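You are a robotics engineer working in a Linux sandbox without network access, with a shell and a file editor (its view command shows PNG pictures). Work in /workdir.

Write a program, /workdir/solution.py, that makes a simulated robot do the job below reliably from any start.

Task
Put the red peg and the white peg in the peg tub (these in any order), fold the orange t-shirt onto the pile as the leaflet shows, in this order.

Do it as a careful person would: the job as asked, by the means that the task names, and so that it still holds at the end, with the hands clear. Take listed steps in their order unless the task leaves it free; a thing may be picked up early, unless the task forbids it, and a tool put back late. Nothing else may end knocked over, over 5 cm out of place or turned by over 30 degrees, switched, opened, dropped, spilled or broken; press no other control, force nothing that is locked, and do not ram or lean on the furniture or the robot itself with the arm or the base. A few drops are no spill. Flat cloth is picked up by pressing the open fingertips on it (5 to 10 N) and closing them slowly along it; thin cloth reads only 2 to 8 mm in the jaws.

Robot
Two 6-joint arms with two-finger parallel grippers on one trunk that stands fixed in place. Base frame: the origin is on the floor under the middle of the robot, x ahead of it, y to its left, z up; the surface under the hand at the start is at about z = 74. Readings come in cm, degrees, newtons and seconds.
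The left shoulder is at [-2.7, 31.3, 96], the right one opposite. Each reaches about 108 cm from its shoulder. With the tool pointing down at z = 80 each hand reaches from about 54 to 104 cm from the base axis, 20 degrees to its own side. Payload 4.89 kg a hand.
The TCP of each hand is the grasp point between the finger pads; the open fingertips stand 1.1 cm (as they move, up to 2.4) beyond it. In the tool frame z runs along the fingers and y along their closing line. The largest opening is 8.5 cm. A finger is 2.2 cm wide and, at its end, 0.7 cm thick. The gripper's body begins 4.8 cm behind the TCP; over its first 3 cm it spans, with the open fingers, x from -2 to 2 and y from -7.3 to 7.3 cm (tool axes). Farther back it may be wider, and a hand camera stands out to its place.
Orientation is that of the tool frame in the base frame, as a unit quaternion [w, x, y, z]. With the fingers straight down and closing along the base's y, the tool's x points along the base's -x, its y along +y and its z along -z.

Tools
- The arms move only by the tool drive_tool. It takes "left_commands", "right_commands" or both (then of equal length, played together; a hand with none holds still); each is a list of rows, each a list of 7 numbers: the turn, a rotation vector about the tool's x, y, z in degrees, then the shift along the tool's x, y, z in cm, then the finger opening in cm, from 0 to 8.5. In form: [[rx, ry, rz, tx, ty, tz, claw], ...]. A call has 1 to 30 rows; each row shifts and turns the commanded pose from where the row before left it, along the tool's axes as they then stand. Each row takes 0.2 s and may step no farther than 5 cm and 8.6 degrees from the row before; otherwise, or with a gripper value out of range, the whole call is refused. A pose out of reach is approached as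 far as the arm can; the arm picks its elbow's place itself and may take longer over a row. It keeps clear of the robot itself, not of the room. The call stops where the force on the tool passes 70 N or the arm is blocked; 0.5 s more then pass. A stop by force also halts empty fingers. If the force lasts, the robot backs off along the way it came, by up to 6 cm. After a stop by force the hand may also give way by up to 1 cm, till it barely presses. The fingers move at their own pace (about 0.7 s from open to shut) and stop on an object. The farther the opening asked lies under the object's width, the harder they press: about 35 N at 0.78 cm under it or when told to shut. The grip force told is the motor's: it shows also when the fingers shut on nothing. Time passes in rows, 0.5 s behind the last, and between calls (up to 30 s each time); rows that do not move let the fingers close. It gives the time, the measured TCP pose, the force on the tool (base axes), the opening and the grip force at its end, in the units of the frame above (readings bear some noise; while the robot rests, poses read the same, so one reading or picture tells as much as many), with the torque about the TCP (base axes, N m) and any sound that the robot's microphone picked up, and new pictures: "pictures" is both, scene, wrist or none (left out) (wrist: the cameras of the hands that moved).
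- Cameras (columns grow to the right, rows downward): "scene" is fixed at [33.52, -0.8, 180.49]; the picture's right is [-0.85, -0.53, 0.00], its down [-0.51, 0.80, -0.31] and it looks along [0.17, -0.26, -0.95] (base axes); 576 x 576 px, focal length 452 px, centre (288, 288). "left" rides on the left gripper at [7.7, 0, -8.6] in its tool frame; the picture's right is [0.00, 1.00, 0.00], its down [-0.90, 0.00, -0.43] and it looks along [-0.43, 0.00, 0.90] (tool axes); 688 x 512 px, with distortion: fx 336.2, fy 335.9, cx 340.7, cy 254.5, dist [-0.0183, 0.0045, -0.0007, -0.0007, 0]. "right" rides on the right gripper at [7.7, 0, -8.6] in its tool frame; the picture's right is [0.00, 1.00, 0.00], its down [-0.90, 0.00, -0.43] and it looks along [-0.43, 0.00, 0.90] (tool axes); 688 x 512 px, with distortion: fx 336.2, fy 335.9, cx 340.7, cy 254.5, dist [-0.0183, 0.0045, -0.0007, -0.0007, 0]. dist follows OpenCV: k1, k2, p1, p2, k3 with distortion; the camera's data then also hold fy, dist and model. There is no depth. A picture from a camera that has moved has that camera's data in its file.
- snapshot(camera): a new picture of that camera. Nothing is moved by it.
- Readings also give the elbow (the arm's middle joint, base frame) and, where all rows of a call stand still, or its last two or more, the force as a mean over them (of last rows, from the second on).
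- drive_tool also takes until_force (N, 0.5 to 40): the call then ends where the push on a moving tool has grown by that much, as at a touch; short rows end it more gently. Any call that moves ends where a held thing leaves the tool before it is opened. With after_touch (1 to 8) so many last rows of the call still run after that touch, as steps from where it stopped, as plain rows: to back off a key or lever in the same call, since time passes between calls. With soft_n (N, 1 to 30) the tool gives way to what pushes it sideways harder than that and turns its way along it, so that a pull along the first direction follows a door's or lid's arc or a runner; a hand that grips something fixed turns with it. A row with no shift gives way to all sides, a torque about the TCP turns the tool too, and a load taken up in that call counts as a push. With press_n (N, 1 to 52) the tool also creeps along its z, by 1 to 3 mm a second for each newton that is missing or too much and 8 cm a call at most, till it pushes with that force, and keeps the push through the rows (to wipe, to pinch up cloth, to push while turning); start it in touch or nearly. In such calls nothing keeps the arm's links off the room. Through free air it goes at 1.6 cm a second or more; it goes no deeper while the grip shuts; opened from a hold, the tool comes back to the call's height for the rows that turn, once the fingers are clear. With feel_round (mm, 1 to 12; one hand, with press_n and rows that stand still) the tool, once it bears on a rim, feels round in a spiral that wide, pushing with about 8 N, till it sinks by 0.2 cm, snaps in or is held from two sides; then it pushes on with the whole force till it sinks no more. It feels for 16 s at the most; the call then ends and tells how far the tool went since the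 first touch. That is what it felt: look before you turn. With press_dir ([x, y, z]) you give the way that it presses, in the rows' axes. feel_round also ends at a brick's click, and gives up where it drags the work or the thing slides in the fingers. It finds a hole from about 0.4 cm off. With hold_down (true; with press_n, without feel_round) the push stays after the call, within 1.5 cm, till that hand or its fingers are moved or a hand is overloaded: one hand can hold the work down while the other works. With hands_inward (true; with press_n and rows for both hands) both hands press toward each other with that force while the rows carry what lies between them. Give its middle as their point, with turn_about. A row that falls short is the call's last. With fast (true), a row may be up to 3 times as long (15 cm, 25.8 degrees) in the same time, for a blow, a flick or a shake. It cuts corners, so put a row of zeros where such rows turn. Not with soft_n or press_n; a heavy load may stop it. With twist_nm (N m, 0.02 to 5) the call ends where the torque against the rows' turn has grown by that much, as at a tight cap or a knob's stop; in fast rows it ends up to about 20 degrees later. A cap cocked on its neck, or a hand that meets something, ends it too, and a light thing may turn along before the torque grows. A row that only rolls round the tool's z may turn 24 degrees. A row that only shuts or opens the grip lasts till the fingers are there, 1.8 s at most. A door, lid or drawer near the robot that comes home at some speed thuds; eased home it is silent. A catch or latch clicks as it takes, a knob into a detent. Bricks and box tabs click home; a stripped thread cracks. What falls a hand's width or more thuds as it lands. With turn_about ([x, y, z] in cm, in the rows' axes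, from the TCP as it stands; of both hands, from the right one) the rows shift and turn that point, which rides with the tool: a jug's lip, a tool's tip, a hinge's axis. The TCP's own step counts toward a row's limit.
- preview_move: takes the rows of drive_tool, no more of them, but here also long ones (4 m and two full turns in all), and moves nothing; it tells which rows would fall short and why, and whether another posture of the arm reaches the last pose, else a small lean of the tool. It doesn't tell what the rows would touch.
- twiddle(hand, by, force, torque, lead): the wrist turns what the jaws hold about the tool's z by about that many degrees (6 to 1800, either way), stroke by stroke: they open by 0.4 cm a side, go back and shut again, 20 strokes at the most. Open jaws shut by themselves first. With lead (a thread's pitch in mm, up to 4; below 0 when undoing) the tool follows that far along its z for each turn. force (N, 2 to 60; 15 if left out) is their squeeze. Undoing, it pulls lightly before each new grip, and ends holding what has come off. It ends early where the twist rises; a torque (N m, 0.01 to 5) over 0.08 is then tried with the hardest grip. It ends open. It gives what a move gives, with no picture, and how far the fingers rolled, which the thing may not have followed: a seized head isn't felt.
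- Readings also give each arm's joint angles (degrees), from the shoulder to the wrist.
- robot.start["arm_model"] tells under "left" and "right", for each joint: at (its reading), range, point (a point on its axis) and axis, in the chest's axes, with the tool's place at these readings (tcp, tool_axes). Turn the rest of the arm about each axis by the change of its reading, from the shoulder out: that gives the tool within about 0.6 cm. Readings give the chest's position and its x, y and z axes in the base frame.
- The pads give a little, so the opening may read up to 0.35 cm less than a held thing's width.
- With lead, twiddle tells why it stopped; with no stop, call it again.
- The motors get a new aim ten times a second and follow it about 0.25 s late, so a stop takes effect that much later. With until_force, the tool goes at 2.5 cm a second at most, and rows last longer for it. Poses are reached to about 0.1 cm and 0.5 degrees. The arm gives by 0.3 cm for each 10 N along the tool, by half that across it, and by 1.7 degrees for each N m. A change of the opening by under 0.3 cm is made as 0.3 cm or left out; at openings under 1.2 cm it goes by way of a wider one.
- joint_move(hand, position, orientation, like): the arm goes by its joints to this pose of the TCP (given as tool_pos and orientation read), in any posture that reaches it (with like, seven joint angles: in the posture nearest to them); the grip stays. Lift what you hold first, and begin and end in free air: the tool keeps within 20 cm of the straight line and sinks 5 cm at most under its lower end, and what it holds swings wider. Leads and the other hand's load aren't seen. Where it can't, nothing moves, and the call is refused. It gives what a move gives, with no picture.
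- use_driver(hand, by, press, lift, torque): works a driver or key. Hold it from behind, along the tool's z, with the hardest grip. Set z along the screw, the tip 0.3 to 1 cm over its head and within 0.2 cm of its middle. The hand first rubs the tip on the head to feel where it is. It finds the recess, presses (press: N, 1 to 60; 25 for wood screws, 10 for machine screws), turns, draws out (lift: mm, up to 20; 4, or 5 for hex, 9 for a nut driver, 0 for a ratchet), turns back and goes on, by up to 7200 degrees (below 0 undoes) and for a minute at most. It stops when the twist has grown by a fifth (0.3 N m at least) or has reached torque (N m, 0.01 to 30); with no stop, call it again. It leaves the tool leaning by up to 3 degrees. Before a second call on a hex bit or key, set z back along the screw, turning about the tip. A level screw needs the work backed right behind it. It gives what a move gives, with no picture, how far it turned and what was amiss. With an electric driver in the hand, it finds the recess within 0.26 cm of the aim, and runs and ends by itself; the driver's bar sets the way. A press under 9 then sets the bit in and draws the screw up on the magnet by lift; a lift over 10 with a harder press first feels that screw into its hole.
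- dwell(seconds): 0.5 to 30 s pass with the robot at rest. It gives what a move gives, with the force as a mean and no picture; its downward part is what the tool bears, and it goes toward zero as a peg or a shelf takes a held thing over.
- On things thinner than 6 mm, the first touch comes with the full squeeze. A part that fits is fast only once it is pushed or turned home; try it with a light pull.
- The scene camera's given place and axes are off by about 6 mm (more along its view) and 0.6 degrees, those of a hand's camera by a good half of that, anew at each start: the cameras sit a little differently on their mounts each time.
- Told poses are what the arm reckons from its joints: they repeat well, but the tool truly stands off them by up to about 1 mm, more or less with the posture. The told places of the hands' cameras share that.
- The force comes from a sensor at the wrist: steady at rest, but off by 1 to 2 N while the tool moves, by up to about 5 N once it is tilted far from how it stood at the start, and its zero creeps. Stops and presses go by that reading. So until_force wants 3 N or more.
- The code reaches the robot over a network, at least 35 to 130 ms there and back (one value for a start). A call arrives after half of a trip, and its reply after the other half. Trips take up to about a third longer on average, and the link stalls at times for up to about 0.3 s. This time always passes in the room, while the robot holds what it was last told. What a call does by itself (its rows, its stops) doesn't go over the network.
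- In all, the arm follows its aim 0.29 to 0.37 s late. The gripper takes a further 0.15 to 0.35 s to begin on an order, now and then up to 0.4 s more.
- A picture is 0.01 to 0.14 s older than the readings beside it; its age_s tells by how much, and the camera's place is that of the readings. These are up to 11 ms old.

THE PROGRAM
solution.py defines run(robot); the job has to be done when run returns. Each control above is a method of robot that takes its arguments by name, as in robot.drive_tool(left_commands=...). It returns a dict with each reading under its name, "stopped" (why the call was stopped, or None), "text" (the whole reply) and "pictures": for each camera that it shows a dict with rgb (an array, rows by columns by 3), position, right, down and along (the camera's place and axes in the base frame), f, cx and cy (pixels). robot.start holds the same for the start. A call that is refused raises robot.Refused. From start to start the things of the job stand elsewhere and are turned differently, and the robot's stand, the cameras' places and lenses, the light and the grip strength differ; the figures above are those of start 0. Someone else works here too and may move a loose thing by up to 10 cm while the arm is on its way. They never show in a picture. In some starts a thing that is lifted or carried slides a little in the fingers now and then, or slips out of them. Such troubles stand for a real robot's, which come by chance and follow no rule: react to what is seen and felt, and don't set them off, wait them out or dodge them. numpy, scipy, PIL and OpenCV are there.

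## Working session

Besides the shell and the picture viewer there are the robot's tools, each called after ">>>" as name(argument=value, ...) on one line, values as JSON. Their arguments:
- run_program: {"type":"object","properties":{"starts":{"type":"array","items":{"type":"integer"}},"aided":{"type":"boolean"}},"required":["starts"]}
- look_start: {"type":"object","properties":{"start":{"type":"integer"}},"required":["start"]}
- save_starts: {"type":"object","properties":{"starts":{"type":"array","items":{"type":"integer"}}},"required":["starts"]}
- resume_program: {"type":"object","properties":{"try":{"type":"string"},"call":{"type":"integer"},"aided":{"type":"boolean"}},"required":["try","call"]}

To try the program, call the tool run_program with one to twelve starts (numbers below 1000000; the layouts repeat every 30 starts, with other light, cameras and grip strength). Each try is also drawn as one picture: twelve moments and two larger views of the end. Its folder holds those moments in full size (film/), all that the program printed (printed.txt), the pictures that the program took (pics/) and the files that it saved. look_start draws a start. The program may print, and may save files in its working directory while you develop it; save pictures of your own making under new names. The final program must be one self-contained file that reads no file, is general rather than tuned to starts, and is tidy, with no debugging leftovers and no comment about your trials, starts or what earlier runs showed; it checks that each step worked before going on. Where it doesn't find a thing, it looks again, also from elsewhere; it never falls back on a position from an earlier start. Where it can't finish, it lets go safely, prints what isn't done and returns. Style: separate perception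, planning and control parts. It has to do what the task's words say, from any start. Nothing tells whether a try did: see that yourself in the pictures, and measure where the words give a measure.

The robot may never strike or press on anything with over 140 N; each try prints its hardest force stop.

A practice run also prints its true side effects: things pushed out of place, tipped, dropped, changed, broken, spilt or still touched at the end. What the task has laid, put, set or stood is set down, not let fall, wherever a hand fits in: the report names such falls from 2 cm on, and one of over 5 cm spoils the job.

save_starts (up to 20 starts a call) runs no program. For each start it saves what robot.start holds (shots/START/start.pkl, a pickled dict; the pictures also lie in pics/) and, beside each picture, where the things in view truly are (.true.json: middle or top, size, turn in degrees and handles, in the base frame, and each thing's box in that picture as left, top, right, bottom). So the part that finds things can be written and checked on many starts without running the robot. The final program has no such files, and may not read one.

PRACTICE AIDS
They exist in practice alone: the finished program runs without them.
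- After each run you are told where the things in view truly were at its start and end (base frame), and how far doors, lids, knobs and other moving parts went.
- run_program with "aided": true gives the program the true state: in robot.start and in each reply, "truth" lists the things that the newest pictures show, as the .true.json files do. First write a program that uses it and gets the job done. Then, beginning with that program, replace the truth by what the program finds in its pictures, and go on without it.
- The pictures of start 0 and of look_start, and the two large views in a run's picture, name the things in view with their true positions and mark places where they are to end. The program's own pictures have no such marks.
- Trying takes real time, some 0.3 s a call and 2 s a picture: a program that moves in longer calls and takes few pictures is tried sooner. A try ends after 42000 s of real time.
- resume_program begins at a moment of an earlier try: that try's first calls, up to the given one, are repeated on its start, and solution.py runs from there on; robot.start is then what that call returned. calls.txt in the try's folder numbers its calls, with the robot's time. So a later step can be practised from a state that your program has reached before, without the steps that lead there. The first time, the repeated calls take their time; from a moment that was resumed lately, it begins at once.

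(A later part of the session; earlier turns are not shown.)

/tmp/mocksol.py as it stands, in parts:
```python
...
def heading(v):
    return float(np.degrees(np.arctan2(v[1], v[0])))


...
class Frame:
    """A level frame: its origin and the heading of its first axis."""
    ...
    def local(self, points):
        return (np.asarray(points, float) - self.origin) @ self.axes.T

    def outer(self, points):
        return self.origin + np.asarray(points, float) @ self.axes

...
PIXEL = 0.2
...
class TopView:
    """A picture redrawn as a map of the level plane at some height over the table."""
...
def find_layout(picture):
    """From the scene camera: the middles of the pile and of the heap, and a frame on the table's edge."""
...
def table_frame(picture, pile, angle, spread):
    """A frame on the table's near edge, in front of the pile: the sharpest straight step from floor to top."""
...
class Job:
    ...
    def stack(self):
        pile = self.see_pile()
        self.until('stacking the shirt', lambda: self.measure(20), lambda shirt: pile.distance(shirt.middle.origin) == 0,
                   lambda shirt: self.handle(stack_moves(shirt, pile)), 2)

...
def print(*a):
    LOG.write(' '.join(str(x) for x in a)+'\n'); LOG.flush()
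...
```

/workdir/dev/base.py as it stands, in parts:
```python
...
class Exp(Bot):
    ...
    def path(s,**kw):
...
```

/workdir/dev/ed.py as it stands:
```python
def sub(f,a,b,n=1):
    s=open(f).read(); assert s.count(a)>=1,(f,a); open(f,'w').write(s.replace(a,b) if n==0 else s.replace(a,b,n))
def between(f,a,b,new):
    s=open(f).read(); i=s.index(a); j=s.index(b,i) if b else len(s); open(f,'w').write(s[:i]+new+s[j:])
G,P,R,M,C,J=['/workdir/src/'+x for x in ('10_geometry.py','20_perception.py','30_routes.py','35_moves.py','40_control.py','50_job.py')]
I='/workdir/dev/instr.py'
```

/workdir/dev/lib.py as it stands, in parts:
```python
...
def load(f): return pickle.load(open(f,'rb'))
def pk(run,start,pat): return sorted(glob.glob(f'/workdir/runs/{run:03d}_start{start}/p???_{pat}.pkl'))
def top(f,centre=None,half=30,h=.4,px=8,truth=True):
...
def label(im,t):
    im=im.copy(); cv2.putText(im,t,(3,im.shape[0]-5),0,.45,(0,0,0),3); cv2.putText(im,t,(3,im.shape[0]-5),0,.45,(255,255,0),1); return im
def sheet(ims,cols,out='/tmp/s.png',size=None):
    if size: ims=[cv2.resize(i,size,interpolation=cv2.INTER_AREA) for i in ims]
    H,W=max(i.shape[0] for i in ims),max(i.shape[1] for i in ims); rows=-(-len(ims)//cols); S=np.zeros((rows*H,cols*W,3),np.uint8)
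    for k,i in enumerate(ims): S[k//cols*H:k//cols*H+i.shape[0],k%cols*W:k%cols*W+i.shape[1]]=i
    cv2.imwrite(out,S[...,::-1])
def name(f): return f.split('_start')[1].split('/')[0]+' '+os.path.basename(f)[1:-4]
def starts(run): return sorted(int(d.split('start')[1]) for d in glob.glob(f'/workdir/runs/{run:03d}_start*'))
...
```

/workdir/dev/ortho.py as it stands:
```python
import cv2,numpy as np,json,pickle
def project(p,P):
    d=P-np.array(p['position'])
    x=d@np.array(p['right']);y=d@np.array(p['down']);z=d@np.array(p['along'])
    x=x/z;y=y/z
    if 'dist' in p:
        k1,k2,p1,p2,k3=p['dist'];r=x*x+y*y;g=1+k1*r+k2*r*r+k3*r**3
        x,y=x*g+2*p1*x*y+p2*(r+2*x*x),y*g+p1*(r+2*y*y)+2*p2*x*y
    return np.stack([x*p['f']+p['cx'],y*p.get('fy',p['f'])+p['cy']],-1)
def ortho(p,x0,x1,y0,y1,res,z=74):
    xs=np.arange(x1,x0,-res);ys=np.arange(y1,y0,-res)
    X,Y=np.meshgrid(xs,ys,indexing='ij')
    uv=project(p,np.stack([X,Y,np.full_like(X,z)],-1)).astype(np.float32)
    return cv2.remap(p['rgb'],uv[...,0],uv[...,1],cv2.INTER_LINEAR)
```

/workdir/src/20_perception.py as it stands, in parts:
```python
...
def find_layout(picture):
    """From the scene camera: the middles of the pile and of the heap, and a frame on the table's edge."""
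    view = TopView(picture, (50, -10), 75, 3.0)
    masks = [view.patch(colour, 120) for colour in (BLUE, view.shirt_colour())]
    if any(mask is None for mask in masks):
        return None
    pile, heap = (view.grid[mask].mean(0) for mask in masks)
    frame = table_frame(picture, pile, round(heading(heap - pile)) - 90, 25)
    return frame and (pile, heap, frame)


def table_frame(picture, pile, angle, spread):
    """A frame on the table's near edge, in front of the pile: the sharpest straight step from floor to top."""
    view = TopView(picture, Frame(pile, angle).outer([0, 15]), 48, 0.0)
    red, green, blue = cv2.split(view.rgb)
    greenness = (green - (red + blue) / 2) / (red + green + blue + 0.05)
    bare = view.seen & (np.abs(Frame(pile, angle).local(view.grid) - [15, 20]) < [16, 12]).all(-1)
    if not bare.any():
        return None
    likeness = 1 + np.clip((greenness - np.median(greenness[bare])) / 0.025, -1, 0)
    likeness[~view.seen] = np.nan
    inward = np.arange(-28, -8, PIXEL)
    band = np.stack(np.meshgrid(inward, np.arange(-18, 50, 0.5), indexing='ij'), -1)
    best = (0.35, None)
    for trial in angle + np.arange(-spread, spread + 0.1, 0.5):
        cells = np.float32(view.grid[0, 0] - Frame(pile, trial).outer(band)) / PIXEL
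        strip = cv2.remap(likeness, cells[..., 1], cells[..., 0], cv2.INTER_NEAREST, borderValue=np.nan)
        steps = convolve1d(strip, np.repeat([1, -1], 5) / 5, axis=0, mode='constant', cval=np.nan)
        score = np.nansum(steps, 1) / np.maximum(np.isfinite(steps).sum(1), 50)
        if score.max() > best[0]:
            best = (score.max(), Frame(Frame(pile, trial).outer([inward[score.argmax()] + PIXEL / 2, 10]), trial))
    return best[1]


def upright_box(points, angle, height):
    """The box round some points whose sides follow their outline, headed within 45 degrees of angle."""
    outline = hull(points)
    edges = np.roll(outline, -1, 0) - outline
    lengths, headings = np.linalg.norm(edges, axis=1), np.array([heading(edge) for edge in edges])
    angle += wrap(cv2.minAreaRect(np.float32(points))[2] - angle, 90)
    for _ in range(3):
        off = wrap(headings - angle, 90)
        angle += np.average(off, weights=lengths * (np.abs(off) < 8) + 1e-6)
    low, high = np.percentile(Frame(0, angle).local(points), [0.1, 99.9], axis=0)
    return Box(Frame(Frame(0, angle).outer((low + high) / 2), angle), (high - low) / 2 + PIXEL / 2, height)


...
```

```bash
cd /workdir; cp -r src old/src_012; cat dev/t_layout.py; cat > /tmp/a.py <<'E'
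from lib import *
import glob
# true edge from layouts
L=pickle.load(open('/workdir/dev/layouts.pkl','rb'))
print(L[2].keys(), L[2]['a0'],L[2]['u'])
for run in (9,10,12):
  for s in starts(run):
    print(run,s,[os.path.basename(f) for f in pk(run,s,'survey_*')])
E
dev/py /tmp/a.py | head -60; cat dev/layouts.py
```

```text
from lib import *
import json
L=load('/workdir/dev/layouts.pkl'); F0=Frame(np.zeros(2),0.)
for i in sorted(int(d) for d in os.listdir('/workdir/shots')):
    p=dict(load(f'/workdir/shots/{i}/start.pkl')['pictures']['scene']); p.update(position=F0.place(p['position']),on_hand=False,**{a:np.array(p[a]) for a in ('right','down','along')})
    T=L[i%30]['T']; r=find_layout(p)
    if r is None: print(i,'none',end='; '); continue
    e=[np.linalg.norm(r[0]-T['pile']['centre'][:2]),np.linalg.norm(r[1]-T['orange t-shirt']['centre'][:2]),wrap(r[2].angle-L[i%30]['th'])]
    if max(map(abs,e))>5: print(i,np.round(e,1),end='; ')
print()
for run in (10,):
  for s in starts(run):
    for f in pk(run,s,'s[1-5]_*'):
        p=load(f); T=p['truth'].get('orange t-shirt')
        if T is None: continue
        v=TopView(p,T['centre'][:2],38,.5); c=v.shirt_colour(); m=v.patch(c,150)
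        if m is None or c.high>36 or not v.whole(m): print(name(f),round(c.high),None if m is None else (round(area(m)),v.whole(m)))
dict_keys(['th', 'u', 'v', 'a0', 'b0', 'T']) 36.45227074410358 [ 0.71325045 -0.70090926]
9 0 ['p001_survey_scene.pkl']
9 4 ['p001_survey_scene.pkl']
9 6 ['p001_survey_scene.pkl']
9 8 ['p001_survey_scene.pkl']
9 12 ['p001_survey_scene.pkl']
9 14 ['p001_survey_scene.pkl']
9 16 ['p001_survey_scene.pkl']
9 17 ['p001_survey_scene.pkl']
9 19 ['p001_survey_scene.pkl']
9 22 ['p001_survey_scene.pkl']
9 24 ['p001_survey_scene.pkl']
9 28 ['p001_survey_scene.pkl']
10 0 ['p001_survey_scene.pkl', 'p002_survey_right.pkl', 'p003_survey_right.pkl']
10 1 ['p001_survey_scene.pkl', 'p002_survey_left.pkl', 'p003_survey_right.pkl']
10 2 ['p001_survey_scene.pkl', 'p002_survey_left.pkl', 'p003_survey_right.pkl']
10 4 ['p001_survey_scene.pkl', 'p002_survey_right.pkl', 'p003_survey_right.pkl']
10 6 ['p001_survey_scene.pkl', 'p002_survey_right.pkl', 'p003_survey_right.pkl']
10 10 ['p001_survey_scene.pkl', 'p002_survey_right.pkl', 'p003_survey_right.pkl']
10 12 ['p001_survey_scene.pkl', 'p002_survey_left.pkl', 'p003_survey_right.pkl']
10 13 ['p001_survey_scene.pkl', 'p002_survey_right.pkl', 'p003_survey_right.pkl']
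10 17 ['p001_survey_scene.pkl', 'p002_survey_left.pkl', 'p003_survey_right.pkl']
10 20 ['p001_survey_scene.pkl', 'p002_survey_right.pkl', 'p003_survey_right.pkl']
10 25 ['p001_survey_scene.pkl', 'p002_survey_left.pkl', 'p003_survey_left.pkl', 'p004_survey_right.pkl', 'p005_survey_right.pkl']
10 29 ['p001_survey_scene.pkl', 'p002_survey_left.pkl', 'p003_survey_right.pkl']
12 120 ['p001_survey_scene.pkl', 'p002_survey_right.pkl', 'p003_survey_right.pkl']
12 121 ['p001_survey_scene.pkl', 'p002_survey_left.pkl', 'p003_survey_right.pkl']
12 122 ['p001_survey_scene.pkl', 'p002_survey_left.pkl', 'p003_survey_left.pkl', 'p004_survey_right.pkl']
12 124 ['p001_survey_scene.pkl', 'p002_survey_right.pkl', 'p003_survey_right.pkl']
12 126 ['p001_survey_scene.pkl', 'p002_survey_right.pkl', 'p003_survey_right.pkl']
12 130 ['p001_survey_scene.pkl', 'p002_survey_right.pkl', 'p003_survey_left.pkl', 'p004_survey_right.pkl']
12 132 ['p001_survey_scene.pkl', 'p002_survey_left.pkl', 'p003_survey_right.pkl']
12 134 ['p001_survey_scene.pkl', 'p002_survey_left.pkl', 'p003_survey_right.pkl']
12 137 ['p001_survey_scene.pkl', 'p002_survey_left.pkl', 'p003_survey_left.pkl']
12 140 ['p001_survey_scene.pkl', 'p002_survey_right.pkl', 'p003_survey_right.pkl']
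12 145 ['p001_survey_scene.pkl', 'p002_survey_left.pkl', 'p003_survey_right.pkl']
12 149 ['p001_survey_scene.pkl', 'p002_survey_left.pkl', 'p003_survey_right.pkl']
import sys;sys.path.insert(0,'/workdir/dev')
from ortho import *
import glob
def things(i):
    T={}
    for j in (i,i+30):
      for f in glob.glob(f'/workdir/shots/{j}/pics/*.true.json'):
        for o in json.load(open(f))['things']:
            if 'centre' in o:
                n=o['name']
                if n.startswith('folded'): n='pile' if o['centre'][2]>76 else 'pile0'
                T[n]=o
    return T
if __name__=='__main__':
  out={}
  for i in range(30):
    s=pickle.load(open(f'/workdir/shots/{i}/start.pkl','rb')); T=things(i)
    o=ortho(s['pictures']['scene'],0,170,-110,110,0.25)
    hsv=cv2.cvtColor(cv2.GaussianBlur(o,(5,5),0),cv2.COLOR_RGB2HSV).astype(int); f=cv2.GaussianBlur(o,(5,5),0).astype(float)
    g=(f[...,1]-np.maximum(f[...,0],f[...,2]))/(f.sum(-1)+1)*3
    m=cv2.morphologyEx((g>0.05).astype(np.uint8),cv2.MORPH_OPEN,np.ones((7,7)))
    n,l,st,_=cv2.connectedComponentsWithStats(m); m=(l==1+np.argmax(st[1:,4]))
    r,c=np.nonzero(m); P=np.stack([170-r*.25,110-c*.25],1)
    H=cv2.convexHull(P.astype(np.float32))[:,0]; pc=np.array(T['pile']['centre'][:2])
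    best=None
    for th in np.arange(-70,20,.25):
        u=np.array([np.cos(np.radians(th)),np.sin(np.radians(th))]); v=np.array([-u[1],u[0]])
        a0=(H@u).min()
        if not 10<pc@u-a0<20: continue
        sc=((P@u-a0)<1.5).sum()
        if best is None or sc>best[0]: best=(sc,th,u,v,a0)
    _,th,u,v,a0=best; b0=pc@v+10
    F=lambda p:np.array([np.array(p[:2])@u-a0,np.array(p[:2])@v-b0]).round(0)
    out[i]=dict(th=th,u=u,v=v,a0=a0,b0=b0,T=T)
    print(i,th,'L',F([6,42]),'R',F([6,-42]),'pile',F(pc),T['pile']['yaw']+90-th,'heap',F(T['orange t-shirt']['centre']),'tub',F(T['peg tub']['centre']) if 'peg tub' in T else None,'leaf',F(T['leaflet']['centre']) if 'leaflet' in T else None,'b',int((P@v).min()-b0),int((P@v).max()-b0),'a',int((P@u).max()-a0))
  pickle.dump(out,open('/workdir/dev/layouts.pkl','wb'))
```

```bash
cd /workdir; cat > /tmp/e.py <<'E'
from ed import *
between(P,"def table_frame(","def upright_box",'''def table_frame(picture, pile, angle, spread, distances):
    """A frame on the table's near edge, at one of some distances in front of the pile:
    the sharpest straight step from the grey floor or the dark front to the top."""
    view = TopView(picture, Frame(pile, angle).outer([0, 15]), 48, 0.0)
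    red, green, blue = cv2.split(view.rgb)
    greenness = (green - (red + blue) / 2) / (red + green + blue + 0.05)
    bare = view.seen & (np.abs(Frame(pile, angle).local(view.grid) - [15, 20]) < [16, 12]).all(-1)
    if not bare.any():
        return None
    likeness = np.clip(np.minimum(1 + (greenness - np.median(greenness[bare])) / 0.025,
                                  (green / np.median(green[bare]) - 0.5) / 0.25), 0, 1)
    likeness[~view.seen] = np.nan
    inward = np.arange(-distances[1] - 1, 1 - distances[0], PIXEL)
    band = np.stack(np.meshgrid(inward, np.arange(-18, 50, 0.5), indexing='ij'), -1)
    best = (0.35, None)
    for trial in angle + np.arange(-spread, spread + 0.1, 0.5):
        cells = np.float32(view.grid[0, 0] - Frame(pile, trial).outer(band)) / PIXEL
        strip = cv2.remap(likeness, cells[..., 1], cells[..., 0], cv2.INTER_NEAREST, borderValue=np.nan)
        steps = convolve1d(strip, np.repeat([1, -1], 5) / 5, axis=0, mode='constant', cval=np.nan)
        score = np.nansum(steps, 1) / np.maximum(np.isfinite(steps).sum(1), 50)
        if score.max() > best[0]:
            best = (score.max(), Frame(Frame(pile, trial).outer([inward[score.argmax()] + PIXEL / 2, 10]), trial))
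    SC.append(best[0])
    return best[1]


SC=[]
''')
sub(P,"round(heading(heap - pile)) - 90, 25)","round(heading(heap - pile)) - 90, 25, (9, 24))")
E
dev/py /tmp/e.py; cat > /tmp/a.py <<'E'
from lib import *
ims=[]
for run in (10,12):
  for s in starts(run):
    fs=pk(run,s,'survey_*'); p0=load(fs[0]); pile,heap,F=find_layout(p0); s0=SC[-1]
    p=load(fs[1]); W=Frame(*p['frame']); W0=Frame(*p0['frame'])
    pl=W.local(W0.outer(pile)); Fs=Frame(W.local(W0.outer(F.origin)),W0.angle+F.angle-W.angle); d=Fs.local(pl)[0]
    G=table_frame(p,pl,Fs.angle,4,(d-3.5,d+3.5))
    T=p['truth'].get('pile')
    print(run,s,'scene',round(d,1),round(s0,2),'hand',None if G is None else (round(G.local(pl)[0],1),G.angle-Fs.angle,round(G.angle+W.angle,1),round(SC[-1],2),'true pile a',T and round(G.local(T['centre'][:2])[0],1)))
    im=top(fs[1],centre=(0,10),half=25,h=0,px=6,truth=False)[75:225].copy()
    for H,col in ((Fs,(255,0,0)),(G,(255,255,0))):
        if H:
            q=H.outer([[0,-25],[0,-10]] if H is Fs else [[0,0],[0,40]]); cv2.polylines(im,[np.int32([[(35-b)*6,(25-a)*6-75] for a,b in q])],False,col,1)
    ims.append(label(im,name(fs[1])))
sheet(ims,5)
E
dev/py /tmp/a.py
```

```text
10 0 scene 15.7 0.78 hand (np.float64(15.3), np.float64(0.0), np.float64(0.5), np.float64(0.79), 'true pile a', None)
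10 1 scene 15.5 0.84 hand (np.float64(15.7), np.float64(-0.5), np.float64(-45.0), np.float64(0.92), 'true pile a', None)
10 2 scene 16.9 0.82 hand (np.float64(17.3), np.float64(-0.5), np.float64(-45.0), np.float64(0.85), 'true pile a', None)
10 4 scene 17.3 0.82 hand (np.float64(18.1), np.float64(0.0), np.float64(0.0), np.float64(0.85), 'true pile a', None)
10 6 scene 16.5 0.79 hand (np.float64(16.9), np.float64(0.0), np.float64(0.0), np.float64(0.69), 'true pile a', None)
10 10 scene 15.1 0.88 hand (np.float64(14.1), np.float64(0.0), np.float64(0.0), np.float64(0.91), 'true pile a', None)
10 12 scene 15.7 0.85 hand (np.float64(17.5), np.float64(0.0), np.float64(-0.5), np.float64(0.79), 'true pile a', None)
10 13 scene 15.5 0.85 hand (np.float64(15.9), np.float64(-0.5), np.float64(0.0), np.float64(0.82), 'true pile a', None)
10 17 scene 15.7 0.63 hand (np.float64(15.5), np.float64(0.0), np.float64(0.5), np.float64(0.82), 'true pile a', None)
10 20 scene 16.1 0.77 hand (np.float64(17.1), np.float64(0.0), np.float64(0.0), np.float64(0.7), 'true pile a', None)
10 25 scene 16.9 0.9 hand (np.float64(17.3), np.float64(0.0), np.float64(-45.0), np.float64(0.94), 'true pile a', None)
10 29 scene 16.9 0.92 hand (np.float64(17.7), np.float64(-0.5), np.float64(-45.5), np.float64(0.85), 'true pile a', None)
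12 120 scene 16.1 0.48 hand (np.float64(18.3), np.float64(0.0), np.float64(-0.5), np.float64(0.74), 'true pile a', None)
12 121 scene 15.5 0.86 hand (np.float64(15.1), np.float64(-1.0), np.float64(-45.5), np.float64(0.86), 'true pile a', None)
12 122 scene 16.7 0.79 hand (np.float64(16.5), np.float64(0.0), np.float64(-45.0), np.float64(0.94), 'true pile a', None)
12 124 scene 17.3 0.76 hand (np.float64(16.3), np.float64(-0.5), np.float64(0.0), np.float64(0.59), 'true pile a', None)
12 126 scene 16.5 0.76 hand (np.float64(16.7), np.float64(1.0), np.float64(0.0), np.float64(0.86), 'true pile a', None)
12 130 scene 14.9 0.76 hand (np.float64(16.1), np.float64(-1.0), np.float64(-0.5), np.float64(0.87), 'true pile a', None)
12 132 scene 15.5 0.83 hand (np.float64(16.9), np.float64(0.0), np.float64(0.0), np.float64(0.73), 'true pile a', None)
12 134 scene 16.1 0.89 hand (np.float64(16.1), np.float64(0.0), np.float64(0.0), np.float64(0.91), 'true pile a', None)
12 137 scene 15.7 0.58 hand (np.float64(15.9), np.float64(0.5), np.float64(0.0), np.float64(0.63), 'true pile a', None)
12 140 scene 16.3 0.72 hand (np.float64(16.7), np.float64(0.0), np.float64(0.0), np.float64(0.86), 'true pile a', None)
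12 145 scene 16.5 0.88 hand (np.float64(19.1), np.float64(-0.5), np.float64(-45.0), np.float64(0.93), 'true pile a', None)
12 149 scene 16.7 0.82 hand (np.float64(16.1), np.float64(0.0), np.float64(-45.0), np.float64(0.94), 'true pile a', None)
```

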